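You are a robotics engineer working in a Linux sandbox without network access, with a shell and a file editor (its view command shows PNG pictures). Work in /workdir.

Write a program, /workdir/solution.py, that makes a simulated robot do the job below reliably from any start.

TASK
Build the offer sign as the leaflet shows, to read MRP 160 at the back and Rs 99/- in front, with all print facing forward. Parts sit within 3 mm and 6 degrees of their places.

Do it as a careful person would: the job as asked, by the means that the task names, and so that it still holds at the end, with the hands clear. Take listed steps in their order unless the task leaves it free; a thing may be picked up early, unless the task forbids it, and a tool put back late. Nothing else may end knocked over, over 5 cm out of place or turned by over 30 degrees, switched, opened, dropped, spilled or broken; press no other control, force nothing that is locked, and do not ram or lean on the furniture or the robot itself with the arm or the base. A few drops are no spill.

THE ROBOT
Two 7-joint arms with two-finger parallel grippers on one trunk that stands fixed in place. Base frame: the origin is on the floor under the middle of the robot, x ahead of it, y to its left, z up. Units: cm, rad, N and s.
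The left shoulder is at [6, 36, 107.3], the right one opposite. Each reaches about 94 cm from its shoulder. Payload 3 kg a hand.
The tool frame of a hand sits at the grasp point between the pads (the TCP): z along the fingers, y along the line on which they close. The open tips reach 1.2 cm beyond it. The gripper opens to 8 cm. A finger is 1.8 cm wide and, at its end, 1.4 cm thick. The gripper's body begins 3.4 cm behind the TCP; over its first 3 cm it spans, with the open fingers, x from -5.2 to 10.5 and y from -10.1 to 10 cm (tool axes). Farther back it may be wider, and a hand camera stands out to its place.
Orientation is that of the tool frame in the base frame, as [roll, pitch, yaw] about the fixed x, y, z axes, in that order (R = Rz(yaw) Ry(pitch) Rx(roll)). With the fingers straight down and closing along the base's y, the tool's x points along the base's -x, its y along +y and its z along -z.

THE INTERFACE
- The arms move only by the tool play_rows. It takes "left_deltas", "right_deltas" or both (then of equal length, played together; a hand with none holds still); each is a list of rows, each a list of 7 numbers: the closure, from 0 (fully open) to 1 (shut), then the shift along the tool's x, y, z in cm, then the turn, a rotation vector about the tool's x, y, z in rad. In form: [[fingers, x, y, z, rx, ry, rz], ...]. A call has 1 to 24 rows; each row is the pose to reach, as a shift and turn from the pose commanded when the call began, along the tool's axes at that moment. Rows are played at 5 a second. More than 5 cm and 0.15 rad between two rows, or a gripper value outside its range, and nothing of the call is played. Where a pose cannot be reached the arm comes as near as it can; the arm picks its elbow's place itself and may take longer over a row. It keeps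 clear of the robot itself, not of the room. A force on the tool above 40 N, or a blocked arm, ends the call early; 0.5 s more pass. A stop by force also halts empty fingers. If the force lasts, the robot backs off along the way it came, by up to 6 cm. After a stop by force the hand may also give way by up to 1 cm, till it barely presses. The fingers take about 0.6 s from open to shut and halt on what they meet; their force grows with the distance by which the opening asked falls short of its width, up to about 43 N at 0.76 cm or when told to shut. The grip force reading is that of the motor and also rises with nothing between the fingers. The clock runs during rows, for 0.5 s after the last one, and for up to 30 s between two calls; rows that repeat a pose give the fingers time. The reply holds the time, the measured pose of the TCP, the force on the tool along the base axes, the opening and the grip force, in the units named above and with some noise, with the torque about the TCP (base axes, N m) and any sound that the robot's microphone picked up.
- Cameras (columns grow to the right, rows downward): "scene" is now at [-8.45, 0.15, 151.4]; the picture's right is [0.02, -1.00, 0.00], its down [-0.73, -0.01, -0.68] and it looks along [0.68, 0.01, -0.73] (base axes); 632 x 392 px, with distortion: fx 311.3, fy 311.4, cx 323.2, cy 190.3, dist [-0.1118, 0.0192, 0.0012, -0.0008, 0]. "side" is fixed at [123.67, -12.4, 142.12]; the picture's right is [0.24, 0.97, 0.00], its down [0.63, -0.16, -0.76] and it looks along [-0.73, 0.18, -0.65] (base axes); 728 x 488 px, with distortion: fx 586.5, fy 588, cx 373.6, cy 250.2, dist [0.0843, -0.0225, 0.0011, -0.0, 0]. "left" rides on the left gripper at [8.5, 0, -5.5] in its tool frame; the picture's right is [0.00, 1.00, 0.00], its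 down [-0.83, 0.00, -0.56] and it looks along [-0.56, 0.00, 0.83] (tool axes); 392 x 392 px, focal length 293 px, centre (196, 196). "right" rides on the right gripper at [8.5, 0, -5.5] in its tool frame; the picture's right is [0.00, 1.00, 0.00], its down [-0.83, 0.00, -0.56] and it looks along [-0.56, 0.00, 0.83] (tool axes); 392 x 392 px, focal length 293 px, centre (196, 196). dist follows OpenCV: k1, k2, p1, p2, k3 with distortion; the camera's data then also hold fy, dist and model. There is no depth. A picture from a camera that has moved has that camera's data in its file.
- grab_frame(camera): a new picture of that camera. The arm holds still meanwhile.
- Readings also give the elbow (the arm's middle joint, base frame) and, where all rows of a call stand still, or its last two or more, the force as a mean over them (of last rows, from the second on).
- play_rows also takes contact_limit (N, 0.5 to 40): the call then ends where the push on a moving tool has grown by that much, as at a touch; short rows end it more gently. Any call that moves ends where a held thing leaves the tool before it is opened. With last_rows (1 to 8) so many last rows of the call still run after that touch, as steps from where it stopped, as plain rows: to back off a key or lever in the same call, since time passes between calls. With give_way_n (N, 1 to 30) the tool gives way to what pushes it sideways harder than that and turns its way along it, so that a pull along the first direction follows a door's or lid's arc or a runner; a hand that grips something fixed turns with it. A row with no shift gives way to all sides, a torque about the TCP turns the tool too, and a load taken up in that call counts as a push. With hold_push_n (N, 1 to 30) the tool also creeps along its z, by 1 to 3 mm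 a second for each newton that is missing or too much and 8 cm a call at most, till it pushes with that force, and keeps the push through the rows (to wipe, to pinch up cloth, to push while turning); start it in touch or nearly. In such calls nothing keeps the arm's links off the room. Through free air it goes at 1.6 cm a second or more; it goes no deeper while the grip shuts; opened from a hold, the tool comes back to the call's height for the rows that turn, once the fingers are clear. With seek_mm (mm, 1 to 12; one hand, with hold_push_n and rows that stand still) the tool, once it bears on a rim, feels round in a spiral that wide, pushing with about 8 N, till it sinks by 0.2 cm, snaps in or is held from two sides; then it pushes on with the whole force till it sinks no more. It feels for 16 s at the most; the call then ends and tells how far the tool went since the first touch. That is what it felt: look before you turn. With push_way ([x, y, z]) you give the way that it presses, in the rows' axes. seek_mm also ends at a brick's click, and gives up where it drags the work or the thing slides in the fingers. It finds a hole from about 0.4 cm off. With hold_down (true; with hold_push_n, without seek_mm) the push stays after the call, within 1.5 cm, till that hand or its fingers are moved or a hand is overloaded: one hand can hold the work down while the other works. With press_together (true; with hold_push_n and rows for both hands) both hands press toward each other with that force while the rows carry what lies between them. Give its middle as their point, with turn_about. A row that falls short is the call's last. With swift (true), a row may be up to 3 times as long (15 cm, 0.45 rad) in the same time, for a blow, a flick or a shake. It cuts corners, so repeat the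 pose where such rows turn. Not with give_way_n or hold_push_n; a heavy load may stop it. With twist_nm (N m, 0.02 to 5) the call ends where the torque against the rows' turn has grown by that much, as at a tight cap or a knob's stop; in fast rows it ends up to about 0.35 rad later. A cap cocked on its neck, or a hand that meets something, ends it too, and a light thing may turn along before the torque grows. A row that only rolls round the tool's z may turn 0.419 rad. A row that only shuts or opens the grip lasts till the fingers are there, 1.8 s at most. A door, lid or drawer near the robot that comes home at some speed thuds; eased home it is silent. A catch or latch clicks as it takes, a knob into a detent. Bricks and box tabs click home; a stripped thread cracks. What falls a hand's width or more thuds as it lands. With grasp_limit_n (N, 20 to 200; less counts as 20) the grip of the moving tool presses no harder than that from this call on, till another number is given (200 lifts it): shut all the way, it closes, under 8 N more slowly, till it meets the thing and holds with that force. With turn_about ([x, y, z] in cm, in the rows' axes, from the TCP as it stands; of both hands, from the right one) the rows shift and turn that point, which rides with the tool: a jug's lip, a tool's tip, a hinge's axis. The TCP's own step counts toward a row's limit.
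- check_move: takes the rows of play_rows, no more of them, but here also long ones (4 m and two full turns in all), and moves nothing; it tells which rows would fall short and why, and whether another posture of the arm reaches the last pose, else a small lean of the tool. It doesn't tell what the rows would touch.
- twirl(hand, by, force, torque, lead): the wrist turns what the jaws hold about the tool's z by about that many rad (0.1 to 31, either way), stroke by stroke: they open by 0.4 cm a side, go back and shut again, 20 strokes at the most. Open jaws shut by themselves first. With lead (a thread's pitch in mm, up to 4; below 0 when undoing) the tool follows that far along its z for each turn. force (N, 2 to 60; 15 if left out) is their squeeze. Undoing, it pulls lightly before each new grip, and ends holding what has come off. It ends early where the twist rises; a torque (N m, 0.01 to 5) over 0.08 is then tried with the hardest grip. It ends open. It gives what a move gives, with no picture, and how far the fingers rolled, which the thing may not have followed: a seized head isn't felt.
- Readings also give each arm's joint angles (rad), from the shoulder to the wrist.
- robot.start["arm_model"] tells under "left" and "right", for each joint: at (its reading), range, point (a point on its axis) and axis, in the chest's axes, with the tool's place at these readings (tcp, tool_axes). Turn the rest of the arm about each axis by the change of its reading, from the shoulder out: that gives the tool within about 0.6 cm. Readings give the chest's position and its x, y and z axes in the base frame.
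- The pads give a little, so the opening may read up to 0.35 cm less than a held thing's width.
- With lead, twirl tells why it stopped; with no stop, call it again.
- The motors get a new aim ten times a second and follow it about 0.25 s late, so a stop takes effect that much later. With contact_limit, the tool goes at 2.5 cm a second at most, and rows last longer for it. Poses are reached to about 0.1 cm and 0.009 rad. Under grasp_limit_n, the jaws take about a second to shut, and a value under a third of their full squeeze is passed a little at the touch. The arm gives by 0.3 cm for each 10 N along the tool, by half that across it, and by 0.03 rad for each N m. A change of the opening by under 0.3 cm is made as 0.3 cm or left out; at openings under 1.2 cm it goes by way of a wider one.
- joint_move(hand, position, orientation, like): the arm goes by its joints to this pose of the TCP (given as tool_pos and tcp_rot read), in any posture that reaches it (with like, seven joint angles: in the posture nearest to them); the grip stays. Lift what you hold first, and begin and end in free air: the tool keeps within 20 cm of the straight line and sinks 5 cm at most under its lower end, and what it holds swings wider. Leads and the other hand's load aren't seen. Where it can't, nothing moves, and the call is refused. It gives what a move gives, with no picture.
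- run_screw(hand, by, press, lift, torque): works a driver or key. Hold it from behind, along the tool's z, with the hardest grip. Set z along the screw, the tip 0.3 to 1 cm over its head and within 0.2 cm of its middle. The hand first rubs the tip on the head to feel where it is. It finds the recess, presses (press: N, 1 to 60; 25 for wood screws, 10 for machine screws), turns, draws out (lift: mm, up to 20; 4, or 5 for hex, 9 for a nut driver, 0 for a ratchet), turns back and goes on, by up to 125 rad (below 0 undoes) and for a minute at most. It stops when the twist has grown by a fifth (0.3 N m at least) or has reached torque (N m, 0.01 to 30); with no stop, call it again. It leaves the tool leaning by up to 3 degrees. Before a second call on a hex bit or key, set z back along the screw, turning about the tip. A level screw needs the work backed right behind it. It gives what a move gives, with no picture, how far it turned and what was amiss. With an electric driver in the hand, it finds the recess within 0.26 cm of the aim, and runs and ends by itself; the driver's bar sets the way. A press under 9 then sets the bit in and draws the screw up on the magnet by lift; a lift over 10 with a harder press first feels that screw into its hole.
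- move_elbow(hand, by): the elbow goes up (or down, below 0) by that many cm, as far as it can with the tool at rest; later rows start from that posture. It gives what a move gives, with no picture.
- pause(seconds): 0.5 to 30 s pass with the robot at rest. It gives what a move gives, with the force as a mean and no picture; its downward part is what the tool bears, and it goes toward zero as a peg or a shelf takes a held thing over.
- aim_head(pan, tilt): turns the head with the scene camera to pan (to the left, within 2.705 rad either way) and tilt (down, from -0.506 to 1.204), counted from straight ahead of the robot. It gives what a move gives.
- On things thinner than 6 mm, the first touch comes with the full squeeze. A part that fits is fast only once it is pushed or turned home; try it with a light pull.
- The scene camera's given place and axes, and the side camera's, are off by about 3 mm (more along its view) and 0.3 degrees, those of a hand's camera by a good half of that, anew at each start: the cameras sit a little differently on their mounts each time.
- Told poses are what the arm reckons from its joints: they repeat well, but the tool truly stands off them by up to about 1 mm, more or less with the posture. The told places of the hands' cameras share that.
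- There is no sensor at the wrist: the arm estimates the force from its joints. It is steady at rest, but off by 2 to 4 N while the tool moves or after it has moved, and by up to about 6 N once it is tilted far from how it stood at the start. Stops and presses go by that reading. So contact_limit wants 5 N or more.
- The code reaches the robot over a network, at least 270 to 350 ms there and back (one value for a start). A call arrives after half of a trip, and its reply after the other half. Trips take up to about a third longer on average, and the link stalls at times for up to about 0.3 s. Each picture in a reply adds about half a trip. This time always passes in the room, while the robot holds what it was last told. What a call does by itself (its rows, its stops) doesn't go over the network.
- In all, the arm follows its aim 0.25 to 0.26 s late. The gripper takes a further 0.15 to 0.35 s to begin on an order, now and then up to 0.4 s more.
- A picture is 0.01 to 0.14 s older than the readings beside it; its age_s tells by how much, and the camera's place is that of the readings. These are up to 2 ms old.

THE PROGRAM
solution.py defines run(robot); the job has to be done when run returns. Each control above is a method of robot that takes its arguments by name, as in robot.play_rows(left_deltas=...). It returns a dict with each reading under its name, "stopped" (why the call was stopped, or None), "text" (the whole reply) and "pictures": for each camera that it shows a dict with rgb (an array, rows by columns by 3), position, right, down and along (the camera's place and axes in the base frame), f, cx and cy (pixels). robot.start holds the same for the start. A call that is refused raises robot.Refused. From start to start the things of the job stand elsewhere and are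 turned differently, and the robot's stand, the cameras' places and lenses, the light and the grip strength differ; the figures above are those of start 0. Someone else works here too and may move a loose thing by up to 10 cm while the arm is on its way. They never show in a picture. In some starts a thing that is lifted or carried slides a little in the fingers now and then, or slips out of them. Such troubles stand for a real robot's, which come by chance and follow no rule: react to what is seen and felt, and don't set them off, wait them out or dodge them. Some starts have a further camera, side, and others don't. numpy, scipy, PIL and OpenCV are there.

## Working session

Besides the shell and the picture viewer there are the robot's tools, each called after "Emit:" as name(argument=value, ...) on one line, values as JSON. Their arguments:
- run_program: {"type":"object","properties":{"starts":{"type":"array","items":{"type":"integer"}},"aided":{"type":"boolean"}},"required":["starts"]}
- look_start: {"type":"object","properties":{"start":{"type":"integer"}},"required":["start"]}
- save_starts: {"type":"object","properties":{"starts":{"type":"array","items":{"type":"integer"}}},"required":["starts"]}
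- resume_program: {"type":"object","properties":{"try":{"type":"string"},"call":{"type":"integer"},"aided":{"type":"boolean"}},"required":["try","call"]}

Start 0 reads:
t: 0.0
left_tool_pos: [46.23, 24.64, 106.9]
left_tcp_rot: [3.142, 0.0, 3.14]
left_wrist_force: [0.0, 0.0, 0.0]
left_wrist_torque: [0.0, 0.0, 0.0]
left_opening: 8.01
left_grasp_force: 0.0
left_joint angles: [0.113, -0.394, 0.152, 2.485, 0.066, 1.049, 0.218]
left_elbow: [1.31, 35.3, 139.6]
right_tool_pos: [58.25, -22.18, 107.51]
right_tcp_rot: [3.141, 0.0, 3.14]
right_wrist_force: [0.0, 0.0, 0.0]
right_wrist_torque: [0.0, 0.0, 0.0]
right_opening: 8.01
right_grasp_force: 0.0
right_joint angles: [0.141, -0.024, 0.115, 2.087, 0.003, 1.077, 0.257]
right_elbow: [13.2, -34.01, 139.1]
chest position: [0.01, -0.0, 107.31]
chest axes: [[1.0, -0.0002, 0.0], [0.0002, 1.0, 0.0], [0.0, 0.0, 1.0]]
head pan, tilt: [0.017, 0.822]
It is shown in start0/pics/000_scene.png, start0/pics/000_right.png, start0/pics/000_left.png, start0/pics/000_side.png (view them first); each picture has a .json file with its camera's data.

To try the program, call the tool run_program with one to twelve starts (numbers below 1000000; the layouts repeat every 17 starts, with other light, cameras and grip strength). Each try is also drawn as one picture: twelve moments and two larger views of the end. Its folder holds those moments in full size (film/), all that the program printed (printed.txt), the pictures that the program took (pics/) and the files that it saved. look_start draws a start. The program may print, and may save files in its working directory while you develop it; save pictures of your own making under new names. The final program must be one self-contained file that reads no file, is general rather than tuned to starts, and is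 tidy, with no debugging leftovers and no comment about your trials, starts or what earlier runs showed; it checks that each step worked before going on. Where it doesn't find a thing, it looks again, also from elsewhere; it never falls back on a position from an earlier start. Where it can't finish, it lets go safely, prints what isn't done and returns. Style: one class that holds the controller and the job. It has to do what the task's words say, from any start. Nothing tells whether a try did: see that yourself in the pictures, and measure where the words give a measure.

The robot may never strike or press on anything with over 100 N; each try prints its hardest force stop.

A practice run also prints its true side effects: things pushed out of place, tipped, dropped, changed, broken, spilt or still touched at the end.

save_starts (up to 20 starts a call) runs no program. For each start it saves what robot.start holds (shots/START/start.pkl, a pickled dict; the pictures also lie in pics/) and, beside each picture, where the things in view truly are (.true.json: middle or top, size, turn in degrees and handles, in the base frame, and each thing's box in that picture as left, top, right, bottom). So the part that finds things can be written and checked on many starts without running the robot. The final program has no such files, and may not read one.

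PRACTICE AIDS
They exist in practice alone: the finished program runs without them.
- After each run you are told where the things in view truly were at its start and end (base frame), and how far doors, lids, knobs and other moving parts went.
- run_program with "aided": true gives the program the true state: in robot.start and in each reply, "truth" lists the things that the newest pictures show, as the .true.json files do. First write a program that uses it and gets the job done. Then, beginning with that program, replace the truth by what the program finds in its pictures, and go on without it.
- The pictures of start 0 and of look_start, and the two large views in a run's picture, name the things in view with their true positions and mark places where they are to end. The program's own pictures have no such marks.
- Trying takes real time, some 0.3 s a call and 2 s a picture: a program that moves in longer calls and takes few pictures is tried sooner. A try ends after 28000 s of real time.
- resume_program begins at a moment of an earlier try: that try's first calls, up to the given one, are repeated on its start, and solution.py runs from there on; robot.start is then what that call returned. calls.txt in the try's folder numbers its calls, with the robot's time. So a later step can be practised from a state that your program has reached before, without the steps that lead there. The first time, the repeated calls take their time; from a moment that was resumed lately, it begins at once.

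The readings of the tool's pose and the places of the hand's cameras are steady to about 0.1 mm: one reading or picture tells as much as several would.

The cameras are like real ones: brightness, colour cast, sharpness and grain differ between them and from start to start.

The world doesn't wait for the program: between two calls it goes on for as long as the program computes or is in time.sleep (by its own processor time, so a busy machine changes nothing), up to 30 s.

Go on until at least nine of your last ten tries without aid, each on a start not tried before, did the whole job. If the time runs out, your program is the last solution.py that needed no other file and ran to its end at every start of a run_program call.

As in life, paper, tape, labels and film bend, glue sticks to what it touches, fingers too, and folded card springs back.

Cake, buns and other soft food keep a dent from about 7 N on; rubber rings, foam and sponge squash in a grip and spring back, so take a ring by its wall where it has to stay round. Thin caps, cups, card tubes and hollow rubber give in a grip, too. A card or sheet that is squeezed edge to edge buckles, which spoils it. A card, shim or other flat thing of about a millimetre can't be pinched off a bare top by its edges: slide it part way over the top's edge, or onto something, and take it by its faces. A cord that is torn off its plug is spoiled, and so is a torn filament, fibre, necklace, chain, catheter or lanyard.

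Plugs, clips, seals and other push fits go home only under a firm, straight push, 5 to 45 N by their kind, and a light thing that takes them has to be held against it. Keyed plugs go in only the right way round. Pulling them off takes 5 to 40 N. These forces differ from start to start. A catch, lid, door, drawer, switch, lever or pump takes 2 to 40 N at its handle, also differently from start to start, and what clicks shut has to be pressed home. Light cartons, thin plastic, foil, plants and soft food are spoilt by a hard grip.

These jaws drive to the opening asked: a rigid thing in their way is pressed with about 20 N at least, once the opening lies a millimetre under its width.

```bash
cd /workdir; ls -laR . | head -50; cat start0/pics/*.json; nproc; free -g
```

```text
.:
total 16
drwxr-xr-x  4 agent agent 4096 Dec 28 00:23 .
drwxr-xr-x 22 root  root  4096 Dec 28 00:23 ..
drwxr-xr-x  2 agent agent 4096 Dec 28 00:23 pics
drwxr-xr-x  3 agent agent 4096 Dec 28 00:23 start0

./pics:
total 8
drwxr-xr-x 2 agent agent 4096 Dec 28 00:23 .
drwxr-xr-x 4 agent agent 4096 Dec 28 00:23 ..

./start0:
total 12
drwxr-xr-x 3 agent agent 4096 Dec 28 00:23 .
drwxr-xr-x 4 agent agent 4096 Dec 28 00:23 ..
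drwxr-xr-x 2 agent agent 4096 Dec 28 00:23 pics

./start0/pics:
total 1240
drwxr-xr-x 2 agent agent   4096 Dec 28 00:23 .
drwxr-xr-x 3 agent agent   4096 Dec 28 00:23 ..
-rw-r--r-- 1 agent agent    190 Jan  1  1970 000_left.json
-rw-r--r-- 1 agent agent 218236 Jan  1  1970 000_left.png
-rw-r--r-- 1 agent agent    193 Jan  1  1970 000_right.json
-rw-r--r-- 1 agent agent 204275 Jan  1  1970 000_right.png
-rw-r--r-- 1 agent agent    273 Jan  1  1970 000_scene.json
-rw-r--r-- 1 agent agent 320793 Jan  1  1970 000_scene.png
-rw-r--r-- 1 agent agent    272 Jan  1  1970 000_side.json
-rw-r--r-- 1 agent agent 494908 Jan  1  1970 000_side.png
{"position": [37.69, 24.8, 112.45], "right": [0.0017, 1.0, 0.0011], "down": [0.8271, -0.0021, 0.5621], "along": [0.5621, -0.0, -0.8271], "f": 292.7, "cx": 196.0, "cy": 196.0, "age_s": 0.018}{"position": [49.74, -22.16, 112.9], "right": [0.0007, 1.0, 0.0012], "down": [0.8268, -0.0012, 0.5626], "along": [0.5626, 0.0005, -0.8268], "f": 292.7, "cx": 196.0, "cy": 196.0, "age_s": 0.026}{"position": [-8.45, 0.15, 151.4], "right": [0.0174, -0.9998, 0.0], "down": [-0.7325, -0.0127, -0.6806], "along": [0.6805, 0.0118, -0.7326], "f": 311.3, "cx": 323.2, "cy": 190.3, "fy": 311.4, "dist": [-0.1118, 0.0192, 0.0012, -0.0008, 0], "model": "radial", "age_s": 0.039}{"position": [123.67, -12.4, 142.12], "right": [0.2434, 0.9699, 0.0], "down": [0.6333, -0.1589, -0.7574], "along": [-0.7346, 0.1844, -0.6529], "f": 586.5, "cx": 373.6, "cy": 250.2, "fy": 588.0, "dist": [0.0843, -0.0225, 0.0011, -0.0, 0], "model": "radial", "age_s": 0.019}2
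               total        used        free      shared  buff/cache   available
Mem:               3           0           3           0           0           3
Swap:              0           0           0
```

View /workdir/start0/pics/000_scene.png

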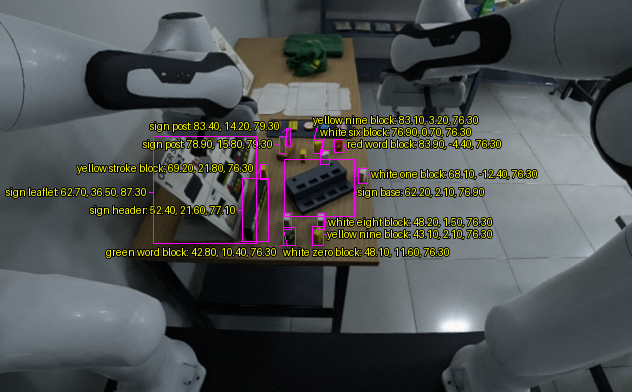

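View /workdir/start0/pics/000_right.png

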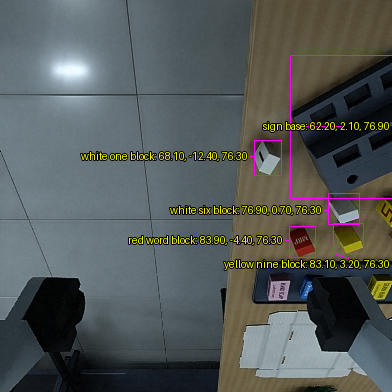

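View /workdir/start0/pics/000_left.png

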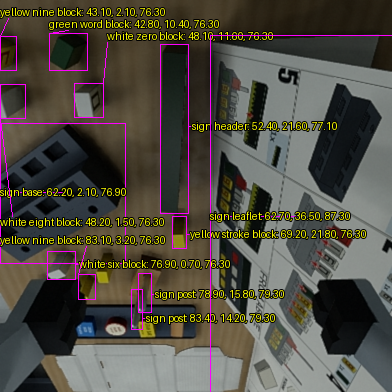

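View /workdir/start0/pics/000_side.png

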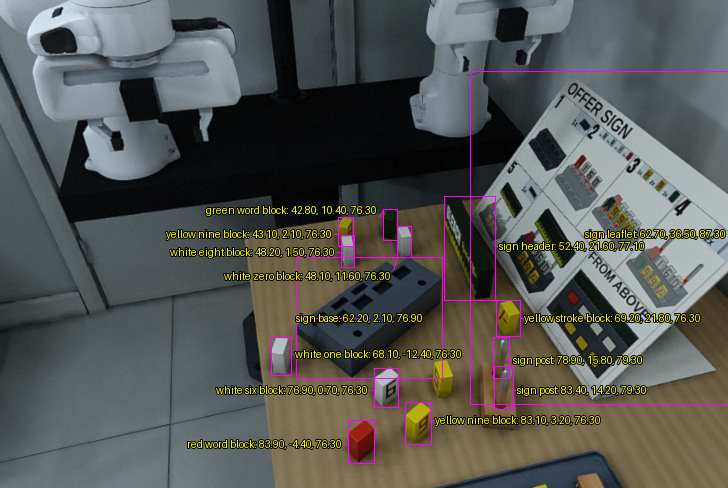

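Emit:
save_starts(starts=[0,1,2,3,4,5,6,7,8,9,10,11,12,13,14,15,16])

```text
shots/0: start.pkl, pics/000_scene.true.json, pics/000_right.true.json, pics/000_left.true.json, pics/000_side.true.json
shots/1: start.pkl, pics/000_scene.true.json, pics/000_right.true.json, pics/000_left.true.json, pics/000_side.true.json
shots/2: start.pkl, pics/000_scene.true.json, pics/000_right.true.json, pics/000_left.true.json, pics/000_side.true.json
shots/3: start.pkl, pics/000_scene.true.json, pics/000_right.true.json, pics/000_left.true.json, pics/000_side.true.json
shots/4: start.pkl, pics/000_scene.true.json, pics/000_right.true.json, pics/000_left.true.json, pics/000_side.true.json
shots/5: start.pkl, pics/000_scene.true.json, pics/000_right.true.json, pics/000_left.true.json, pics/000_side.true.json
shots/6: start.pkl, pics/000_scene.true.json, pics/000_right.true.json, pics/000_left.true.json, pics/000_side.true.json
shots/7: start.pkl, pics/000_scene.true.json, pics/000_right.true.json, pics/000_left.true.json, pics/000_side.true.json
shots/8: start.pkl, pics/000_scene.true.json, pics/000_right.true.json, pics/000_left.true.json, pics/000_side.true.json
shots/9: start.pkl, pics/000_scene.true.json, pics/000_right.true.json, pics/000_left.true.json, pics/000_side.true.json
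shots/10: start.pkl, pics/000_scene.true.json, pics/000_right.true.json, pics/000_left.true.json, pics/000_side.true.json
shots/11: start.pkl, pics/000_scene.true.json, pics/000_right.true.json, pics/000_left.true.json, pics/000_side.true.json
shots/12: start.pkl, pics/000_scene.true.json, pics/000_right.true.json, pics/000_left.true.json, pics/000_side.true.json
shots/13: start.pkl, pics/000_scene.true.json, pics/000_right.true.json, pics/000_left.true.json, pics/000_side.true.json
shots/14: start.pkl, pics/000_scene.true.json, pics/000_right.true.json, pics/000_left.true.json, pics/000_side.true.json
shots/15: start.pkl, pics/000_scene.true.json, pics/000_right.true.json, pics/000_left.true.json, pics/000_side.true.json
shots/16: start.pkl, pics/000_scene.true.json, pics/000_right.true.json, pics/000_left.true.json, pics/000_side.true.json
```

```bash
cd /workdir; ls -R shots | head -40; cat shots/0/pics/*scene.true.json; python3 -V; pip list 2>/dev/null
```

```text
shots:
0
1
10
11
12
13
14
15
16
2
3
4
5
6
7
8
9

shots/0:
pics
start.pkl

shots/0/pics:
000_left.json
000_left.png
000_left.true.json
000_right.json
000_right.png
000_right.true.json
000_scene.json
000_scene.png
000_scene.true.json
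000_side.json
000_side.png
000_side.true.json

shots/1:
pics
start.pkl
{"time_s": 0.0, "things": [{"name": "sign base", "centre": [62.2, 2.1, 76.9], "size": [20.0, 11.8, 5.8], "yaw": -57.0, "tilt": 0, "foot_top_z": [74.0, 79.8], "box": [284, 159, 354, 216]}, {"name": "red word block", "centre": [83.9, -4.4, 76.3], "size": [2.8, 1.8, 4.6], "yaw": -61.0, "tilt": 0, "foot_top_z": [74.0, 78.6], "box": [334, 139, 343, 152]}, {"name": "white one block", "centre": [68.1, -12.4, 76.3], "size": [2.8, 1.8, 4.6], "yaw": -22.0, "tilt": 0, "foot_top_z": [74.0, 78.6], "box": [358, 168, 367, 183]}, {"name": "white six block", "centre": [76.9, 0.7, 76.3], "size": [2.8, 1.8, 4.6], "yaw": 115.0, "tilt": 0, "foot_top_z": [74.0, 78.6], "box": [320, 150, 329, 164]}, {"name": "white zero block", "centre": [48.1, 11.6, 76.3], "size": [2.8, 1.8, 4.6], "yaw": 179.0, "tilt": 0, "foot_top_z": [74.0, 78.6], "box": [283, 213, 291, 229]}, {"name": "green word block", "centre": [42.8, 10.4, 76.3], "size": [2.8, 1.8, 4.6], "yaw": -35.0, "tilt": 0, "foot_top_z": [74.0, 78.6], "box": [283, 227, 295, 245]}, {"name": "yellow nine block", "centre": [83.1, 3.2, 76.3], "size": [2.8, 1.8, 4.6], "yaw": 120.0, "tilt": 0, "foot_top_z": [74.0, 78.6], "box": [313, 140, 322, 153]}, {"name": "yellow nine block", "centre": [43.1, 2.1, 76.3], "size": [2.8, 1.8, 4.6], "yaw": 148.0, "tilt": 0, "foot_top_z": [74.0, 78.6], "box": [312, 226, 323, 245]}, {"name": "yellow stroke block", "centre": [69.2, 21.8, 76.3], "size": [2.8, 1.8, 4.6], "yaw": 5.0, "tilt": 0, "foot_top_z": [74.0, 78.6], "box": [260, 164, 267, 179]}, {"name": "sign post", "centre": [78.9, 15.8, 79.3], "size": [1.2, 1.2, 9.5], "yaw": -110.0, "tilt": 0, "foot_top_z": [74.6, 84.1], "box": [279, 136, 285, 153]}, {"name": "sign post", "centre": [83.4, 14.2, 79.3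], "size": [1.2, 1.2, 9.5], "yaw": -110.0, "tilt": 0, "foot_top_z": [74.6, 84.1], "box": [286, 128, 290, 146]}, {"name": "sign header", "centre": [52.4, 21.6, 77.1], "size": [20.0, 2.4, 6.2], "yaw": -5.0, "tilt": 0, "foot_top_z": [74.0, 80.2], "box": [242, 178, 268, 241]}, {"name": "sign leaflet", "centre": [62.7, 36.5, 87.3], "size": [42.0, 19.3, 26.5], "yaw": 2.0, "tilt": 0, "foot_top_z": [74.0, 100.5], "box": [153, 136, 256, 243]}, {"name": "white eight block", "centre": [48.2, 1.5, 76.3], "size": [2.8, 1.8, 4.6], "yaw": -4.0, "tilt": 0, "foot_top_z": [74.0, 78.6], "box": [317, 213, 324, 229]}]}Python 3.13.15
```

```bash
cd /workdir; cat > show.py <<'E'
import json,glob,pickle
for s in range(17):
    seen={}
    for f in sorted(glob.glob(f'shots/{s}/pics/*.true.json')):
        for t in json.load(open(f))['things']:
            seen[(t['name'],tuple(t['centre']))]=t
    print('---',s)
    for k,t in sorted(seen.items()):
        print('  ',t['name'],t['centre'],t['size'],t['yaw'],t['tilt'],t['foot_top_z'],{a:b for a,b in t.items() if a not in('name','centre','size','yaw','tilt','foot_top_z','box')} or '')
E
python3 show.py; python3 -c "
import pickle
d=pickle.load(open('shots/0/start.pkl','rb'))
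for k,v in d.items():
    if k!='pictures': print(k,':',v)
for k,v in d['pictures'].items(): print(k,{a:b for a,b in v.items() if a!='rgb'})
import cv2,scipy,numpy;print(cv2.__version__,scipy.__version__,numpy.__version__)
"
```

```text
--- 0
   green word block [42.8, 10.4, 76.3] [2.8, 1.8, 4.6] -35.0 0 [74.0, 78.6] 
   red word block [83.9, -4.4, 76.3] [2.8, 1.8, 4.6] -61.0 0 [74.0, 78.6] 
   sign base [62.2, 2.1, 76.9] [20.0, 11.8, 5.8] -57.0 0 [74.0, 79.8] 
   sign header [52.4, 21.6, 77.1] [20.0, 2.4, 6.2] -5.0 0 [74.0, 80.2] 
   sign leaflet [62.7, 36.5, 87.3] [42.0, 19.3, 26.5] 2.0 0 [74.0, 100.5] 
   sign post [78.9, 15.8, 79.3] [1.2, 1.2, 9.5] -110.0 0 [74.6, 84.1] 
   sign post [83.4, 14.2, 79.3] [1.2, 1.2, 9.5] -110.0 0 [74.6, 84.1] 
   white eight block [48.2, 1.5, 76.3] [2.8, 1.8, 4.6] -4.0 0 [74.0, 78.6] 
   white one block [68.1, -12.4, 76.3] [2.8, 1.8, 4.6] -22.0 0 [74.0, 78.6] 
   white six block [76.9, 0.7, 76.3] [2.8, 1.8, 4.6] 115.0 0 [74.0, 78.6] 
   white zero block [48.1, 11.6, 76.3] [2.8, 1.8, 4.6] 179.0 0 [74.0, 78.6] 
   yellow nine block [43.1, 2.1, 76.3] [2.8, 1.8, 4.6] 148.0 0 [74.0, 78.6] 
   yellow nine block [83.1, 3.2, 76.3] [2.8, 1.8, 4.6] 120.0 0 [74.0, 78.6] 
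   yellow stroke block [69.2, 21.8, 76.3] [2.8, 1.8, 4.6] 5.0 0 [74.0, 78.6] 
--- 1
   green word block [54.1, -13.4, 76.3] [2.8, 1.8, 4.6] -28.0 0 [74.0, 78.6] 
   post holder [66.8, 15.3, 75.5] [4.0, 8.4, 3.0] 98.0 0 [74.0, 77.0] 
   red word block [68.4, -4.6, 76.3] [2.8, 1.8, 4.6] 8.0 0 [74.0, 78.6] 
   sign base [50.2, 6.0, 76.9] [20.0, 11.8, 5.8] -107.0 0 [74.0, 79.8] 
   sign header [34.6, 9.6, 77.1] [20.0, 2.4, 6.2] 65.0 0 [74.0, 80.2] 
   sign leaflet [52.9, 34.6, 87.3] [42.0, 19.3, 26.5] 10.0 0 [74.0, 100.5] 
   sign post [64.4, 15.0, 79.3] [1.2, 1.2, 9.5] -82.0 0 [74.6, 84.1] 
   sign post [69.2, 15.7, 79.3] [1.2, 1.2, 9.5] -82.0 0 [74.6, 84.1] 
   white eight block [38.2, -3.5, 76.3] [2.8, 1.8, 4.6] -4.0 0 [74.0, 78.6] 
   white one block [62.4, -2.6, 76.3] [2.8, 1.8, 4.6] -42.0 0 [74.0, 78.6] 
   white six block [76.2, -15.7, 76.3] [2.8, 1.8, 4.6] 146.0 0 [74.0, 78.6] 
   white zero block [63.5, -9.0, 76.3] [2.8, 1.8, 4.6] -80.0 0 [74.0, 78.6] 
   yellow five block [67.5, 3.5, 76.3] [2.8, 1.8, 4.6] -2.0 0 [74.0, 78.6] 
   yellow nine block [32.4, -12.4, 76.3] [2.8, 1.8, 4.6] 73.0 0 [74.0, 78.6] 
   yellow nine block [43.2, -11.4, 76.3] [2.8, 1.8, 4.6] -132.0 0 [74.0, 78.6] 
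   yellow stroke block [41.0, -16.9, 76.3] [2.8, 1.8, 4.6] -18.0 0 [74.0, 78.6] 
--- 2
   green word block [44.6, 16.7, 76.3] [2.8, 1.8, 4.6] -177.0 0 [74.0, 78.6] 
   post holder [79.2, 18.1, 75.5] [4.0, 8.4, 3.0] 91.0 0 [74.0, 77.0] 
   red word block [84.2, 9.5, 76.3] [2.8, 1.8, 4.6] 166.0 0 [74.0, 78.6] 
   sign base [63.6, 7.9, 76.9] [20.0, 11.8, 5.8] 1.0 0 [74.0, 79.8] 
   sign header [60.3, 18.2, 77.1] [20.0, 2.4, 6.2] -2.0 0 [74.0, 80.2] 
   sign leaflet [66.1, 35.6, 87.3] [42.0, 19.3, 26.5] 5.0 0 [74.0, 100.5] 
   sign post [76.8, 18.0, 79.3] [1.2, 1.2, 9.5] -89.0 0 [74.6, 84.1] 
   sign post [81.6, 18.1, 79.3] [1.2, 1.2, 9.5] -89.0 0 [74.6, 84.1] 
   white eight block [48.2, 1.5, 76.3] [2.8, 1.8, 4.6] -4.0 0 [74.0, 78.6] 
   white one block [62.5, -0.8, 76.3] [2.8, 1.8, 4.6] 178.0 0 [74.0, 78.6] 
   white six block [73.4, -4.8, 76.3] [2.8, 1.8, 4.6] 122.0 0 [74.0, 78.6] 
   white zero block [48.6, 8.2, 76.3] [2.8, 1.8, 4.6] -89.0 0 [74.0, 78.6] 
   yellow five block [77.5, 8.5, 76.3] [2.8, 1.8, 4.6] -2.0 0 [74.0, 78.6] 
   yellow nine block [48.1, -2.7, 76.3] [2.8, 1.8, 4.6] 144.0 0 [74.0, 78.6] 
   yellow nine block [65.3, -9.1, 76.3] [2.8, 1.8, 4.6] 151.0 0 [74.0, 78.6] 
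   yellow stroke block [87.1, 20.6, 76.3] [2.8, 1.8, 4.6] 56.0 0 [74.0, 78.6] 
--- 3
   green word block [42.0, -2.7, 76.3] [2.8, 1.8, 4.6] 80.0 0 [74.0, 78.6] 
   post holder [77.8, 16.4, 75.5] [4.0, 8.4, 3.0] 77.0 0 [74.0, 77.0] 
   red word block [62.9, -7.6, 76.3] [2.8, 1.8, 4.6] -163.0 0 [74.0, 78.6] 
   sign base [61.4, 10.6, 76.9] [20.0, 11.8, 5.8] -2.0 0 [74.0, 79.8] 
   sign header [43.0, 13.4, 77.1] [20.0, 2.4, 6.2] -56.0 0 [74.0, 80.2] 
   sign leaflet [66.0, 38.0, 87.3] [42.0, 19.3, 26.5] -2.0 0 [74.0, 100.5] 
   sign post [75.4, 16.9, 79.3] [1.2, 1.2, 9.5] -103.0 0 [74.6, 84.1] 
   sign post [80.1, 15.8, 79.3] [1.2, 1.2, 9.5] -103.0 0 [74.6, 84.1] 
   white eight block [48.2, 1.5, 76.3] [2.8, 1.8, 4.6] -4.0 0 [74.0, 78.6] 
   white one block [54.9, -3.5, 76.3] [2.8, 1.8, 4.6] -71.0 0 [74.0, 78.6] 
   white six block [62.8, 20.6, 76.3] [2.8, 1.8, 4.6] 127.0 0 [74.0, 78.6] 
   white zero block [83.1, -10.1, 76.3] [2.8, 1.8, 4.6] 151.0 0 [74.0, 78.6] 
   yellow five block [77.5, 8.5, 76.3] [2.8, 1.8, 4.6] -2.0 0 [74.0, 78.6] 
   yellow nine block [59.8, -1.9, 76.3] [2.8, 1.8, 4.6] -155.0 0 [74.0, 78.6] 
   yellow nine block [73.0, -10.3, 76.3] [2.8, 1.8, 4.6] -95.0 0 [74.0, 78.6] 
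   yellow stroke block [68.3, -4.3, 76.3] [2.8, 1.8, 4.6] -150.0 0 [74.0, 78.6] 
--- 4
   green word block [55.4, -13.3, 76.3] [2.8, 1.8, 4.6] 145.0 0 [74.0, 78.6] 
   post holder [72.0, 17.9, 75.5] [4.0, 8.4, 3.0] 85.0 0 [74.0, 77.0] 
   red word block [48.0, 1.3, 76.3] [2.8, 1.8, 4.6] 107.0 0 [74.0, 78.6] 
   sign base [63.6, 2.4, 76.9] [20.0, 11.8, 5.8] -2.0 0 [74.0, 79.8] 
   sign header [52.0, 13.3, 77.1] [20.0, 2.4, 6.2] 6.0 0 [74.0, 80.2] 
   sign leaflet [68.8, 32.7, 87.3] [42.0, 19.3, 26.5] -3.0 0 [74.0, 100.5] 
   sign post [69.6, 18.1, 79.3] [1.2, 1.2, 9.5] -95.0 0 [74.6, 84.1] 
   sign post [74.4, 17.7, 79.3] [1.2, 1.2, 9.5] -95.0 0 [74.6, 84.1] 
   white eight block [48.2, -3.5, 76.3] [2.8, 1.8, 4.6] -4.0 0 [74.0, 78.6] 
   white one block [41.4, -3.0, 76.3] [2.8, 1.8, 4.6] 143.0 0 [74.0, 78.6] 
   white six block [83.6, -4.0, 76.3] [2.8, 1.8, 4.6] 47.0 0 [74.0, 78.6] 
   white zero block [61.3, -11.1, 76.3] [2.8, 1.8, 4.6] 101.0 0 [74.0, 78.6] 
   yellow five block [77.5, 3.5, 76.3] [2.8, 1.8, 4.6] -2.0 0 [74.0, 78.6] 
   yellow nine block [44.1, 19.0, 76.3] [2.8, 1.8, 4.6] 162.0 0 [74.0, 78.6] 
   yellow nine block [67.8, -11.3, 76.3] [2.8, 1.8, 4.6] 42.0 0 [74.0, 78.6] 
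   yellow stroke block [87.6, 16.9, 76.3] [2.8, 1.8, 4.6] -129.0 0 [74.0, 78.6] 
--- 5
   green word block [72.7, -4.0, 76.3] [2.8, 1.8, 4.6] 1.0 0 [74.0, 78.6] 
   red word block [50.3, -6.6, 76.3] [2.8, 1.8, 4.6] -102.0 0 [74.0, 78.6] 
   sign base [62.5, 5.9, 76.9] [20.0, 11.8, 5.8] -5.0 0 [74.0, 79.8] 
   sign header [52.7, 17.4, 77.1] [20.0, 2.4, 6.2] -5.0 0 [74.0, 80.2] 
   sign leaflet [67.2, 31.6, 87.3] [42.0, 19.3, 26.5] 0.0 0 [74.0, 100.5] 
   sign post [74.0, 16.9, 79.3] [1.2, 1.2, 9.5] -93.0 0 [74.6, 84.1] 
   sign post [78.8, 16.6, 79.3] [1.2, 1.2, 9.5] -93.0 0 [74.6, 84.1] 
   white eight block [48.2, 1.5, 76.3] [2.8, 1.8, 4.6] -4.0 0 [74.0, 78.6] 
   white one block [43.8, 9.8, 76.3] [2.8, 1.8, 4.6] 11.0 0 [74.0, 78.6] 
   white six block [72.2, -9.9, 76.3] [2.8, 1.8, 4.6] -59.0 0 [74.0, 78.6] 
   white zero block [41.1, -6.5, 76.3] [2.8, 1.8, 4.6] 75.0 0 [74.0, 78.6] 
   yellow nine block [60.2, -8.2, 76.3] [2.8, 1.8, 4.6] 102.0 0 [74.0, 78.6] 
   yellow nine block [75.9, 3.4, 76.3] [2.8, 1.8, 4.6] -73.0 0 [74.0, 78.6] 
   yellow stroke block [82.8, 4.5, 76.3] [2.8, 1.8, 4.6] -92.0 0 [74.0, 78.6] 
--- 6
   green word block [71.6, -6.3, 76.3] [2.8, 1.8, 4.6] -127.0 0 [74.0, 78.6] 
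   nail brush [92.0, 20.4, 75.3] [5.8, 2.6, 1.8] -3.0 0 [74.4, 76.2] 
   post holder [69.5, 20.6, 75.5] [4.0, 8.4, 3.0] 114.0 0 [74.0, 77.0] 
   red word block [77.3, -8.4, 76.3] [2.8, 1.8, 4.6] -159.0 0 [74.0, 78.6] 
   sign base [57.8, 7.1, 76.9] [20.0, 11.8, 5.8] 0.0 0 [74.0, 79.8] 
   sign header [47.8, 23.7, 77.1] [20.0, 2.4, 6.2] -8.0 0 [74.0, 80.2] 
   sign leaflet [58.0, 40.4, 87.3] [42.0, 19.3, 26.5] 5.0 0 [74.0, 100.5] 
   sign post [67.3, 19.6, 79.3] [1.2, 1.2, 9.5] -66.0 0 [74.6, 84.1] 
   sign post [71.7, 21.5, 79.3] [1.2, 1.2, 9.5] -66.0 0 [74.6, 84.1] 
   white one block [49.5, -7.0, 76.3] [2.8, 1.8, 4.6] -53.0 0 [74.0, 78.6] 
   white six block [63.0, -6.8, 76.3] [2.8, 1.8, 4.6] 2.0 0 [74.0, 78.6] 
   white zero block [44.3, 17.3, 76.3] [2.8, 1.8, 4.6] 112.0 0 [74.0, 78.6] 
   yellow five block [72.5, 8.5, 76.3] [2.8, 1.8, 4.6] -2.0 0 [74.0, 78.6] 
   yellow nine block [54.9, 17.3, 76.3] [2.8, 1.8, 4.6] 1.0 0 [74.0, 78.6] 
   yellow nine block [71.6, 2.0, 76.3] [2.8, 1.8, 4.6] 131.0 0 [74.0, 78.6] 
   yellow stroke block [78.8, -3.5, 76.3] [2.8, 1.8, 4.6] -151.0 0 [74.0, 78.6] 
--- 7
   green word block [56.6, -16.0, 76.3] [2.8, 1.8, 4.6] 129.0 0 [74.0, 78.6] 
   post holder [78.5, 10.9, 75.5] [4.0, 8.4, 3.0] 79.0 0 [74.0, 77.0] 
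   red word block [46.8, -9.1, 76.3] [2.8, 1.8, 4.6] 45.0 0 [74.0, 78.6] 
   sign base [62.2, 2.6, 76.9] [20.0, 11.8, 5.8] -1.0 0 [74.0, 79.8] 
   sign header [48.7, 15.4, 77.1] [20.0, 2.4, 6.2] 8.0 0 [74.0, 80.2] 
   sign leaflet [67.3, 30.7, 87.3] [42.0, 19.3, 26.5] 0.0 0 [74.0, 100.5] 
   sign post [76.1, 11.4, 79.3] [1.2, 1.2, 9.5] -101.0 0 [74.6, 84.1] 
   sign post [80.9, 10.4, 79.3] [1.2, 1.2, 9.5] -101.0 0 [74.6, 84.1] 
   white eight block [48.2, -3.5, 76.3] [2.8, 1.8, 4.6] -4.0 0 [74.0, 78.6] 
   white one block [45.9, 1.9, 76.3] [2.8, 1.8, 4.6] -57.0 0 [74.0, 78.6] 
   white six block [82.6, 3.2, 76.3] [2.8, 1.8, 4.6] 95.0 0 [74.0, 78.6] 
   white zero block [42.5, 7.7, 76.3] [2.8, 1.8, 4.6] 17.0 0 [74.0, 78.6] 
   yellow five block [77.5, 3.5, 76.3] [2.8, 1.8, 4.6] -2.0 0 [74.0, 78.6] 
   yellow nine block [66.8, -15.6, 76.3] [2.8, 1.8, 4.6] -77.0 0 [74.0, 78.6] 
   yellow nine block [68.4, -6.9, 76.3] [2.8, 1.8, 4.6] 164.0 0 [74.0, 78.6] 
   yellow stroke block [58.0, -10.2, 76.3] [2.8, 1.8, 4.6] 5.0 0 [74.0, 78.6] 
--- 8
   green word block [67.3, -14.6, 76.3] [2.8, 1.8, 4.6] -125.0 0 [74.0, 78.6] 
   post holder [73.9, 9.7, 75.5] [4.0, 8.4, 3.0] 108.0 0 [74.0, 77.0] 
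   red word block [57.5, -7.4, 76.3] [2.8, 1.8, 4.6] -152.0 0 [74.0, 78.6] 
   sign base [57.6, 2.8, 76.9] [20.0, 11.8, 5.8] 0.0 0 [74.0, 79.8] 
   sign header [57.6, 13.5, 77.1] [20.0, 2.4, 6.2] 172.0 0 [74.0, 80.2] 
   sign leaflet [56.0, 34.4, 87.3] [42.0, 19.3, 26.5] 2.0 0 [74.0, 100.5] 
   sign post [71.6, 9.0, 79.3] [1.2, 1.2, 9.5] -72.0 0 [74.6, 84.1] 
   sign post [76.2, 10.5, 79.3] [1.2, 1.2, 9.5] -72.0 0 [74.6, 84.1] 
   white eight block [43.2, -3.5, 76.3] [2.8, 1.8, 4.6] -4.0 0 [74.0, 78.6] 
   white one block [39.0, -9.7, 76.3] [2.8, 1.8, 4.6] 141.0 0 [74.0, 78.6] 
   white six block [82.4, 7.5, 76.3] [2.8, 1.8, 4.6] -119.0 0 [74.0, 78.6] 
   white zero block [41.6, 9.8, 76.3] [2.8, 1.8, 4.6] -30.0 0 [74.0, 78.6] 
   yellow five block [72.5, 3.5, 76.3] [2.8, 1.8, 4.6] -2.0 0 [74.0, 78.6] 
   yellow nine block [49.8, -13.6, 76.3] [2.8, 1.8, 4.6] -27.0 0 [74.0, 78.6] 
   yellow nine block [71.4, -7.9, 76.3] [2.8, 1.8, 4.6] 75.0 0 [74.0, 78.6] 
   yellow stroke block [60.1, -12.3, 76.3] [2.8, 1.8, 4.6] 34.0 0 [74.0, 78.6] 
--- 9
   green word block [58.2, -7.4, 76.3] [2.8, 1.8, 4.6] -165.0 0 [74.0, 78.6] 
   post holder [62.8, 12.8, 75.5] [4.0, 8.4, 3.0] 85.0 0 [74.0, 77.0] 
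   red word block [71.4, -2.1, 76.3] [2.8, 1.8, 4.6] 44.0 0 [74.0, 78.6] 
   sign base [52.8, 2.1, 76.9] [20.0, 11.8, 5.8] 0.0 0 [74.0, 79.8] 
   sign header [41.4, 12.0, 77.1] [20.0, 2.4, 6.2] 6.0 0 [74.0, 80.2] 
   sign leaflet [49.2, 32.8, 87.3] [42.0, 19.3, 26.5] 2.0 0 [74.0, 100.5] 
   sign post [60.4, 13.0, 79.3] [1.2, 1.2, 9.5] -95.0 0 [74.6, 84.1] 
   sign post [65.2, 12.6, 79.3] [1.2, 1.2, 9.5] -95.0 0 [74.6, 84.1] 
   white eight block [38.2, -3.5, 76.3] [2.8, 1.8, 4.6] -4.0 0 [74.0, 78.6] 
   white one block [31.7, -7.3, 76.3] [2.8, 1.8, 4.6] -179.0 0 [74.0, 78.6] 
   white six block [74.4, 26.0, 76.3] [2.8, 1.8, 4.6] 6.0 0 [74.0, 78.6] 
   white zero block [37.8, -13.8, 76.3] [2.8, 1.8, 4.6] -148.0 0 [74.0, 78.6] 
   yellow five block [67.5, 3.5, 76.3] [2.8, 1.8, 4.6] -2.0 0 [74.0, 78.6] 
   yellow nine block [29.2, -15.4, 76.3] [2.8, 1.8, 4.6] -86.0 0 [74.0, 78.6] 
   yellow nine block [66.5, -1.3, 76.3] [2.8, 1.8, 4.6] 50.0 0 [74.0, 78.6] 
   yellow stroke block [38.1, -9.2, 76.3] [2.8, 1.8, 4.6] 22.0 0 [74.0, 78.6] 
--- 10
   green word block [61.6, -7.2, 76.3] [2.8, 1.8, 4.6] -139.0 0 [74.0, 78.6] 
   post holder [74.3, 17.1, 75.5] [4.0, 8.4, 3.0] 66.0 0 [74.0, 77.0] 
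   red word block [87.6, 11.8, 76.3] [2.8, 1.8, 4.6] -20.0 0 [74.0, 78.6] 
   sign base [62.8, 2.1, 76.9] [20.0, 11.8, 5.8] 0.0 0 [74.0, 79.8] 
   sign header [53.7, 16.0, 77.1] [20.0, 2.4, 6.2] -15.0 0 [74.0, 80.2] 
   sign leaflet [68.3, 32.5, 87.3] [42.0, 19.3, 26.5] -2.0 0 [74.0, 100.5] 
   sign post [72.1, 18.1, 79.3] [1.2, 1.2, 9.5] -114.0 0 [74.6, 84.1] 
   sign post [76.5, 16.1, 79.3] [1.2, 1.2, 9.5] -114.0 0 [74.6, 84.1] 
   white eight block [48.2, -3.5, 76.3] [2.8, 1.8, 4.6] -4.0 0 [74.0, 78.6] 
   white one block [38.6, -11.6, 76.3] [2.8, 1.8, 4.6] 124.0 0 [74.0, 78.6] 
   white six block [75.3, -8.4, 76.3] [2.8, 1.8, 4.6] 59.0 0 [74.0, 78.6] 
   white zero block [55.9, -11.0, 76.3] [2.8, 1.8, 4.6] 167.0 0 [74.0, 78.6] 
   yellow five block [77.5, 3.5, 76.3] [2.8, 1.8, 4.6] -2.0 0 [74.0, 78.6] 
   yellow nine block [68.2, -7.3, 76.3] [2.8, 1.8, 4.6] 119.0 0 [74.0, 78.6] 
   yellow nine block [80.1, -10.8, 76.3] [2.8, 1.8, 4.6] 149.0 0 [74.0, 78.6] 
   yellow stroke block [77.2, -16.1, 76.3] [2.8, 1.8, 4.6] 172.0 0 [74.0, 78.6] 
--- 11
   green word block [56.6, 11.3, 76.3] [2.8, 1.8, 4.6] 88.0 0 [74.0, 78.6] 
   red word block [61.3, 18.4, 76.3] [2.8, 1.8, 4.6] -82.0 0 [74.0, 78.6] 
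   sign base [57.8, 2.1, 76.9] [20.0, 11.8, 5.8] 0.0 0 [74.0, 79.8] 
   sign header [36.6, 3.3, 77.1] [20.0, 2.4, 6.2] -82.0 0 [74.0, 80.2] 
   sign leaflet [54.2, 32.1, 87.3] [42.0, 19.3, 26.5] 3.0 0 [74.0, 100.5] 
   sign post [77.1, 10.2, 79.3] [1.2, 1.2, 9.5] -102.0 0 [74.6, 84.1] 
   sign post [81.7, 9.2, 79.3] [1.2, 1.2, 9.5] -102.0 0 [74.6, 84.1] 
   white eight block [43.2, -3.5, 76.3] [2.8, 1.8, 4.6] -4.0 0 [74.0, 78.6] 
   white one block [42.5, 4.6, 76.3] [2.8, 1.8, 4.6] 165.0 0 [74.0, 78.6] 
   white six block [44.3, 0.1, 76.3] [2.8, 1.8, 4.6] -172.0 0 [74.0, 78.6] 
   white zero block [61.0, -8.7, 76.3] [2.8, 1.8, 4.6] 75.0 0 [74.0, 78.6] 
   yellow five block [72.5, 3.5, 76.3] [2.8, 1.8, 4.6] -2.0 0 [74.0, 78.6] 
   yellow nine block [45.5, -11.4, 76.3] [2.8, 1.8, 4.6] -41.0 0 [74.0, 78.6] 
   yellow nine block [47.6, 13.0, 76.3] [2.8, 1.8, 4.6] -4.0 0 [74.0, 78.6] 
   yellow stroke block [56.4, -7.7, 76.3] [2.8, 1.8, 4.6] 175.0 0 [74.0, 78.6] 
--- 12
   green word block [42.8, -0.2, 76.3] [2.8, 1.8, 4.6] -78.0 0 [74.0, 78.6] 
   post holder [69.1, 13.4, 75.5] [4.0, 8.4, 3.0] 92.0 0 [74.0, 77.0] 
   red word block [65.1, -2.2, 76.3] [2.8, 1.8, 4.6] 137.0 0 [74.0, 78.6] 
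   sign base [53.7, -7.5, 76.9] [20.0, 11.8, 5.8] 103.0 0 [74.0, 79.8] 
   sign header [35.7, 10.0, 77.1] [20.0, 2.4, 6.2] -109.0 0 [74.0, 80.2] 
   sign leaflet [50.0, 33.4, 87.3] [42.0, 19.3, 26.5] -4.0 0 [74.0, 100.5] 
   sign post [66.7, 13.3, 79.3] [1.2, 1.2, 9.5] -88.0 0 [74.6, 84.1] 
   sign post [71.5, 13.5, 79.3] [1.2, 1.2, 9.5] -88.0 0 [74.6, 84.1] 
   white eight block [38.2, -3.5, 76.3] [2.8, 1.8, 4.6] -4.0 0 [74.0, 78.6] 
   white one block [53.3, 7.0, 76.3] [2.8, 1.8, 4.6] 75.0 0 [74.0, 78.6] 
   white six block [69.4, -10.6, 76.3] [2.8, 1.8, 4.6] 163.0 0 [74.0, 78.6] 
   white zero block [31.5, -17.0, 76.3] [2.8, 1.8, 4.6] 91.0 0 [74.0, 78.6] 
   yellow five block [67.5, 3.5, 76.3] [2.8, 1.8, 4.6] -2.0 0 [74.0, 78.6] 
   yellow nine block [32.2, -12.6, 76.3] [2.8, 1.8, 4.6] 154.0 0 [74.0, 78.6] 
   yellow nine block [76.4, -4.7, 76.3] [2.8, 1.8, 4.6] -50.0 0 [74.0, 78.6] 
   yellow stroke block [74.6, -13.8, 76.3] [2.8, 1.8, 4.6] 136.0 0 [74.0, 78.6] 
--- 13
   green word block [49.8, -11.8, 76.3] [2.8, 1.8, 4.6] 21.0 0 [74.0, 78.6] 
   post holder [68.1, 11.3, 75.5] [4.0, 8.4, 3.0] 82.0 0 [74.0, 77.0] 
   red word block [77.1, 9.4, 76.3] [2.8, 1.8, 4.6] -91.0 0 [74.0, 78.6] 
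   sign base [51.5, 0.5, 76.9] [20.0, 11.8, 5.8] -1.0 0 [74.0, 79.8] 
   sign header [41.8, 15.3, 77.1] [20.0, 2.4, 6.2] -1.0 0 [74.0, 80.2] 
   sign leaflet [51.6, 32.2, 87.3] [42.0, 19.3, 26.5] -12.0 0 [74.0, 100.5] 
   sign post [65.7, 11.6, 79.3] [1.2, 1.2, 9.5] -98.0 0 [74.6, 84.1] 
   sign post [70.4, 11.0, 79.3] [1.2, 1.2, 9.5] -98.0 0 [74.6, 84.1] 
   white eight block [38.2, -3.5, 76.3] [2.8, 1.8, 4.6] -4.0 0 [74.0, 78.6] 
   white one block [73.1, 4.6, 76.3] [2.8, 1.8, 4.6] 173.0 0 [74.0, 78.6] 
   white six block [49.8, 9.9, 76.3] [2.8, 1.8, 4.6] 178.0 0 [74.0, 78.6] 
   white zero block [32.4, -5.0, 76.3] [2.8, 1.8, 4.6] 34.0 0 [74.0, 78.6] 
   yellow five block [67.5, 3.5, 76.3] [2.8, 1.8, 4.6] -2.0 0 [74.0, 78.6] 
   yellow nine block [44.0, -18.2, 76.3] [2.8, 1.8, 4.6] -162.0 0 [74.0, 78.6] 
   yellow nine block [76.7, 0.0, 76.3] [2.8, 1.8, 4.6] -89.0 0 [74.0, 78.6] 
   yellow stroke block [71.3, -1.0, 76.3] [2.8, 1.8, 4.6] -42.0 0 [74.0, 78.6] 
--- 14
   green word block [64.4, -9.7, 76.3] [2.8, 1.8, 4.6] 125.0 0 [74.0, 78.6] 
   post holder [75.6, 19.7, 75.5] [4.0, 8.4, 3.0] 116.0 0 [74.0, 77.0] 
   red word block [82.1, -3.6, 76.3] [2.8, 1.8, 4.6] -127.0 0 [74.0, 78.6] 
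   sign base [62.8, 7.1, 76.9] [20.0, 11.8, 5.8] 0.0 0 [74.0, 79.8] 
   sign header [56.1, 21.7, 77.1] [20.0, 2.4, 6.2] 8.0 0 [74.0, 80.2] 
   sign leaflet [63.6, 39.4, 87.3] [42.0, 19.3, 26.5] 0.0 0 [74.0, 100.5] 
   sign post [73.4, 18.6, 79.3] [1.2, 1.2, 9.5] -64.0 0 [74.6, 84.1] 
   sign post [77.7, 20.7, 79.3] [1.2, 1.2, 9.5] -64.0 0 [74.6, 84.1] 
   white eight block [48.2, 1.5, 76.3] [2.8, 1.8, 4.6] -4.0 0 [74.0, 78.6] 
   white one block [47.5, -7.6, 76.3] [2.8, 1.8, 4.6] -36.0 0 [74.0, 78.6] 
   white six block [69.0, -12.1, 76.3] [2.8, 1.8, 4.6] -175.0 0 [74.0, 78.6] 
   white zero block [68.0, -2.5, 76.3] [2.8, 1.8, 4.6] -142.0 0 [74.0, 78.6] 
   yellow five block [77.5, 8.5, 76.3] [2.8, 1.8, 4.6] -2.0 0 [74.0, 78.6] 
   yellow nine block [50.1, -2.7, 76.3] [2.8, 1.8, 4.6] -153.0 0 [74.0, 78.6] 
   yellow nine block [75.8, -4.4, 76.3] [2.8, 1.8, 4.6] -69.0 0 [74.0, 78.6] 
   yellow stroke block [86.8, 14.3, 76.3] [2.8, 1.8, 4.6] -102.0 0 [74.0, 78.6] 
--- 15
   green word block [48.5, 0.7, 76.3] [2.8, 1.8, 4.6] 4.0 0 [74.0, 78.6] 
   post holder [73.9, 21.1, 75.5] [4.0, 8.4, 3.0] 67.0 0 [74.0, 77.0] 
   red word block [56.7, 19.3, 76.3] [2.8, 1.8, 4.6] -13.0 0 [74.0, 78.6] 
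   sign base [63.5, 7.5, 76.9] [20.0, 11.8, 5.8] 175.0 0 [74.0, 79.8] 
   sign header [57.0, 24.6, 77.1] [20.0, 2.4, 6.2] -2.0 0 [74.0, 80.2] 
   sign leaflet [60.1, 42.8, 87.3] [42.0, 19.3, 26.5] 2.0 0 [74.0, 100.5] 
   sign post [71.7, 22.0, 79.3] [1.2, 1.2, 9.5] -113.0 0 [74.6, 84.1] 
   sign post [76.1, 20.1, 79.3] [1.2, 1.2, 9.5] -113.0 0 [74.6, 84.1] 
   white eight block [48.2, 6.5, 76.3] [2.8, 1.8, 4.6] -4.0 0 [74.0, 78.6] 
   white one block [49.8, 16.3, 76.3] [2.8, 1.8, 4.6] -46.0 0 [74.0, 78.6] 
   white six block [76.4, -2.4, 76.3] [2.8, 1.8, 4.6] -8.0 0 [74.0, 78.6] 
   white zero block [41.7, 24.8, 76.3] [2.8, 1.8, 4.6] -46.0 0 [74.0, 78.6] 
   yellow five block [77.5, 13.5, 76.3] [2.8, 1.8, 4.6] -2.0 0 [74.0, 78.6] 
   yellow nine block [42.5, 6.3, 76.3] [2.8, 1.8, 4.6] -37.0 0 [74.0, 78.6] 
   yellow nine block [76.1, 28.5, 76.3] [2.8, 1.8, 4.6] -44.0 0 [74.0, 78.6] 
   yellow stroke block [87.2, 18.7, 76.3] [2.8, 1.8, 4.6] -171.0 0 [74.0, 78.6] 
--- 16
   green word block [56.3, -7.0, 76.3] [2.8, 1.8, 4.6] -179.0 0 [74.0, 78.6] 
   post holder [82.5, 13.0, 75.5] [4.0, 8.4, 3.0] 116.0 0 [74.0, 77.0] 
   red word block [78.5, -12.8, 76.3] [2.8, 1.8, 4.6] 37.0 0 [74.0, 78.6] 
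   sign base [63.3, 2.7, 76.9] [20.0, 11.8, 5.8] -4.0 0 [74.0, 79.8] 
   sign header [49.1, 14.1, 77.1] [20.0, 2.4, 6.2] -3.0 0 [74.0, 80.2] 
   sign leaflet [62.7, 35.6, 87.3] [42.0, 19.3, 26.5] -13.0 0 [74.0, 100.5] 
   sign post [80.3, 12.0, 79.3] [1.2, 1.2, 9.5] -64.0 0 [74.6, 84.1] 
   sign post [84.6, 14.1, 79.3] [1.2, 1.2, 9.5] -64.0 0 [74.6, 84.1] 
   white eight block [48.2, -3.5, 76.3] [2.8, 1.8, 4.6] -4.0 0 [74.0, 78.6] 
   white one block [45.1, 8.8, 76.3] [2.8, 1.8, 4.6] -49.0 0 [74.0, 78.6] 
   white six block [74.6, 15.9, 76.3] [2.8, 1.8, 4.6] -134.0 0 [74.0, 78.6] 
   white zero block [40.8, -2.6, 76.3] [2.8, 1.8, 4.6] 118.0 0 [74.0, 78.6] 
   yellow five block [77.5, 3.5, 76.3] [2.8, 1.8, 4.6] -2.0 0 [74.0, 78.6] 
   yellow nine block [67.7, -15.8, 76.3] [2.8, 1.8, 4.6] 134.0 0 [74.0, 78.6] 
   yellow nine block [74.8, -7.8, 76.3] [2.8, 1.8, 4.6] 4.0 0 [74.0, 78.6] 
   yellow stroke block [64.8, -8.6, 76.3] [2.8, 1.8, 4.6] -54.0 0 [74.0, 78.6] 
stopped : None
text : t: 0.0
left_tool_pos: [46.23, 24.64, 106.9]
left_tcp_rot: [3.142, 0.0, 3.14]
left_wrist_force: [0.0, 0.0, 0.0]
left_wrist_torque: [0.0, 0.0, 0.0]
left_opening: 8.01
left_grasp_force: 0.0
left_joint angles: [0.113, -0.394, 0.152, 2.485, 0.066, 1.049, 0.218]
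left_elbow: [1.31, 35.3, 139.6]
right_tool_pos: [58.25, -22.18, 107.51]
right_tcp_rot: [3.141, 0.0, 3.14]
right_wrist_force: [0.0, 0.0, 0.0]
right_wrist_torque: [0.0, 0.0, 0.0]
right_opening: 8.01
right_grasp_force: 0.0
right_joint angles: [0.141, -0.024, 0.115, 2.087, 0.003, 1.077, 0.257]
right_elbow: [13.2, -34.01, 139.1]
chest position: [0.01, -0.0, 107.31]
chest axes: [[1.0, -0.0002, 0.0], [0.0002, 1.0, 0.0], [0.0, 0.0, 1.0]]
head pan, tilt: [0.017, 0.822]
t : 0.0
left_tool_pos : [46.23, 24.64, 106.9]
left_tcp_rot : [3.142, 0.0, 3.14]
left_wrist_force : [0.0, 0.0, 0.0]
left_wrist_torque : [0.0, 0.0, 0.0]
left_opening : 8.01
left_grasp_force : 0.0
left_joint angles : [0.113, -0.394, 0.152, 2.485, 0.066, 1.049, 0.218]
left_elbow : [1.31, 35.3, 139.6]
right_tool_pos : [58.25, -22.18, 107.51]
right_tcp_rot : [3.141, 0.0, 3.14]
right_wrist_force : [0.0, 0.0, 0.0]
right_wrist_torque : [0.0, 0.0, 0.0]
right_opening : 8.01
right_grasp_force : 0.0
right_joint angles : [0.141, -0.024, 0.115, 2.087, 0.003, 1.077, 0.257]
right_elbow : [13.2, -34.01, 139.1]
chest position : [0.01, -0.0, 107.31]
chest axes : [[1.0, -0.0002, 0.0], [0.0002, 1.0, 0.0], [0.0, 0.0, 1.0]]
head pan, tilt : [0.017, 0.822]
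arm_model : {'left': {'at': [0.11362, -0.39497, 0.15184, 2.48465, 0.06667, 1.04859, 0.21852], 'range': [[-2.86234, 2.86234], [-1.72788, 1.72788], [-2.86234, 2.86234], [0.10472, 3.03687], [-2.86234, 2.86234], [-0.57596, 3.12414], [-3.64774, 2.07694]], 'point': [[6.0, 36.0, 0.0], [6.0, 36.0, 0.0], [-6.08, 37.38, 29.17], [1.26, 35.29, 32.3], [37.62, 26.57, 20.3], [37.62, 26.57, 20.3], [46.21, 24.65, 9.6]], 'axis': [[0.0, 0.0, -1.0], [0.1135, 0.9935, 0.0], [0.3823, -0.0437, -0.923], [0.2508, 0.9663, 0.0582], [-0.8459, 0.1896, 0.4985], [0.2189, 0.9757, 0.0005], [-0.0004, -0.0004, 1.0]], 'slides': [False, False, False, False, False, False, False], 'tcp': [46.22, 24.65, -0.4], 'tool_axes': [[-1.0, 0.0022, -0.0004], [0.0022, 1.0, 0.0004], [0.0004, 0.0004, -1.0]]}, 'right': {'at': [0.1419, -0.02374, 0.11606, 2.08689, 0.00314, 1.07757, 0.25726], 'range': [[-2.86234, 2.86234], [-1.72788, 1.72788], [-2.86234, 2.86234], [0.10472, 3.03687], [-2.86234, 2.86234], [-0.57596, 3.12414], [-3.64774, 2.07694]], 'point': [[6.0, -36.0, 0.0], [6.0, -36.0, 0.0], [5.26, -36.11, 31.59], [13.23, -34.0, 31.79], [49.73, -24.4, 20.9], [49.73, -24.4, 20.9], [58.25, -22.17, 10.21]], 'axis': [[0.0, 0.0, 1.0], [-0.1415, 0.9899, 0.0], [-0.0235, -0.0034, 0.9997], [-0.2551, 0.9669, -0.0027], [0.8524, 0.2235, -0.4728], [-0.2536, 0.9673, 0.0001], [0.0008, 0.0003, -1.0]], 'slides': [False, False, False, False, False, False, False], 'tcp': [58.26, -22.17, 0.21], 'tool_axes': [[-1.0, 0.0007, -0.0008], [0.0007, 1.0, 0.0003], [0.0008, 0.0003, -1.0]]}}
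scene {'position': array([-8.450e+00,  1.500e-01,  1.514e+02]), 'right': array([ 0.0174, -0.9998,  0.    ]), 'down': array([-0.7325, -0.0127, -0.6806]), 'along': array([ 0.6805,  0.0118, -0.7326]), 'f': 311.3, 'cx': 323.2, 'cy': 190.3, 'fy': 311.4, 'dist': array([-0.1118,  0.0192,  0.0012, -0.0008,  0.    ]), 'model': 'radial', 'age_s': 0.039}
right {'position': array([ 49.74, -22.16, 112.9 ]), 'right': array([7.0e-04, 1.0e+00, 1.2e-03]), 'down': array([ 0.8268, -0.0012,  0.5626]), 'along': array([ 5.626e-01,  5.000e-04, -8.268e-01]), 'f': 292.7, 'cx': 196.0, 'cy': 196.0, 'age_s': 0.026}
left {'position': array([ 37.69,  24.8 , 112.45]), 'right': array([0.0017, 1.    , 0.0011]), 'down': array([ 0.8271, -0.0021,  0.5621]), 'along': array([ 0.5621, -0.    , -0.8271]), 'f': 292.7, 'cx': 196.0, 'cy': 196.0, 'age_s': 0.018}
side {'position': array([123.67, -12.4 , 142.12]), 'right': array([0.2434, 0.9699, 0.    ]), 'down': array([ 0.6333, -0.1589, -0.7574]), 'along': array([-0.7346,  0.1844, -0.6529]), 'f': 586.5, 'cx': 373.6, 'cy': 250.2, 'fy': 588.0, 'dist': array([ 0.0843, -0.0225,  0.0011, -0.    ,  0.    ]), 'model': 'radial', 'age_s': 0.019}
4.12.0 1.16.1 2.3.5
```

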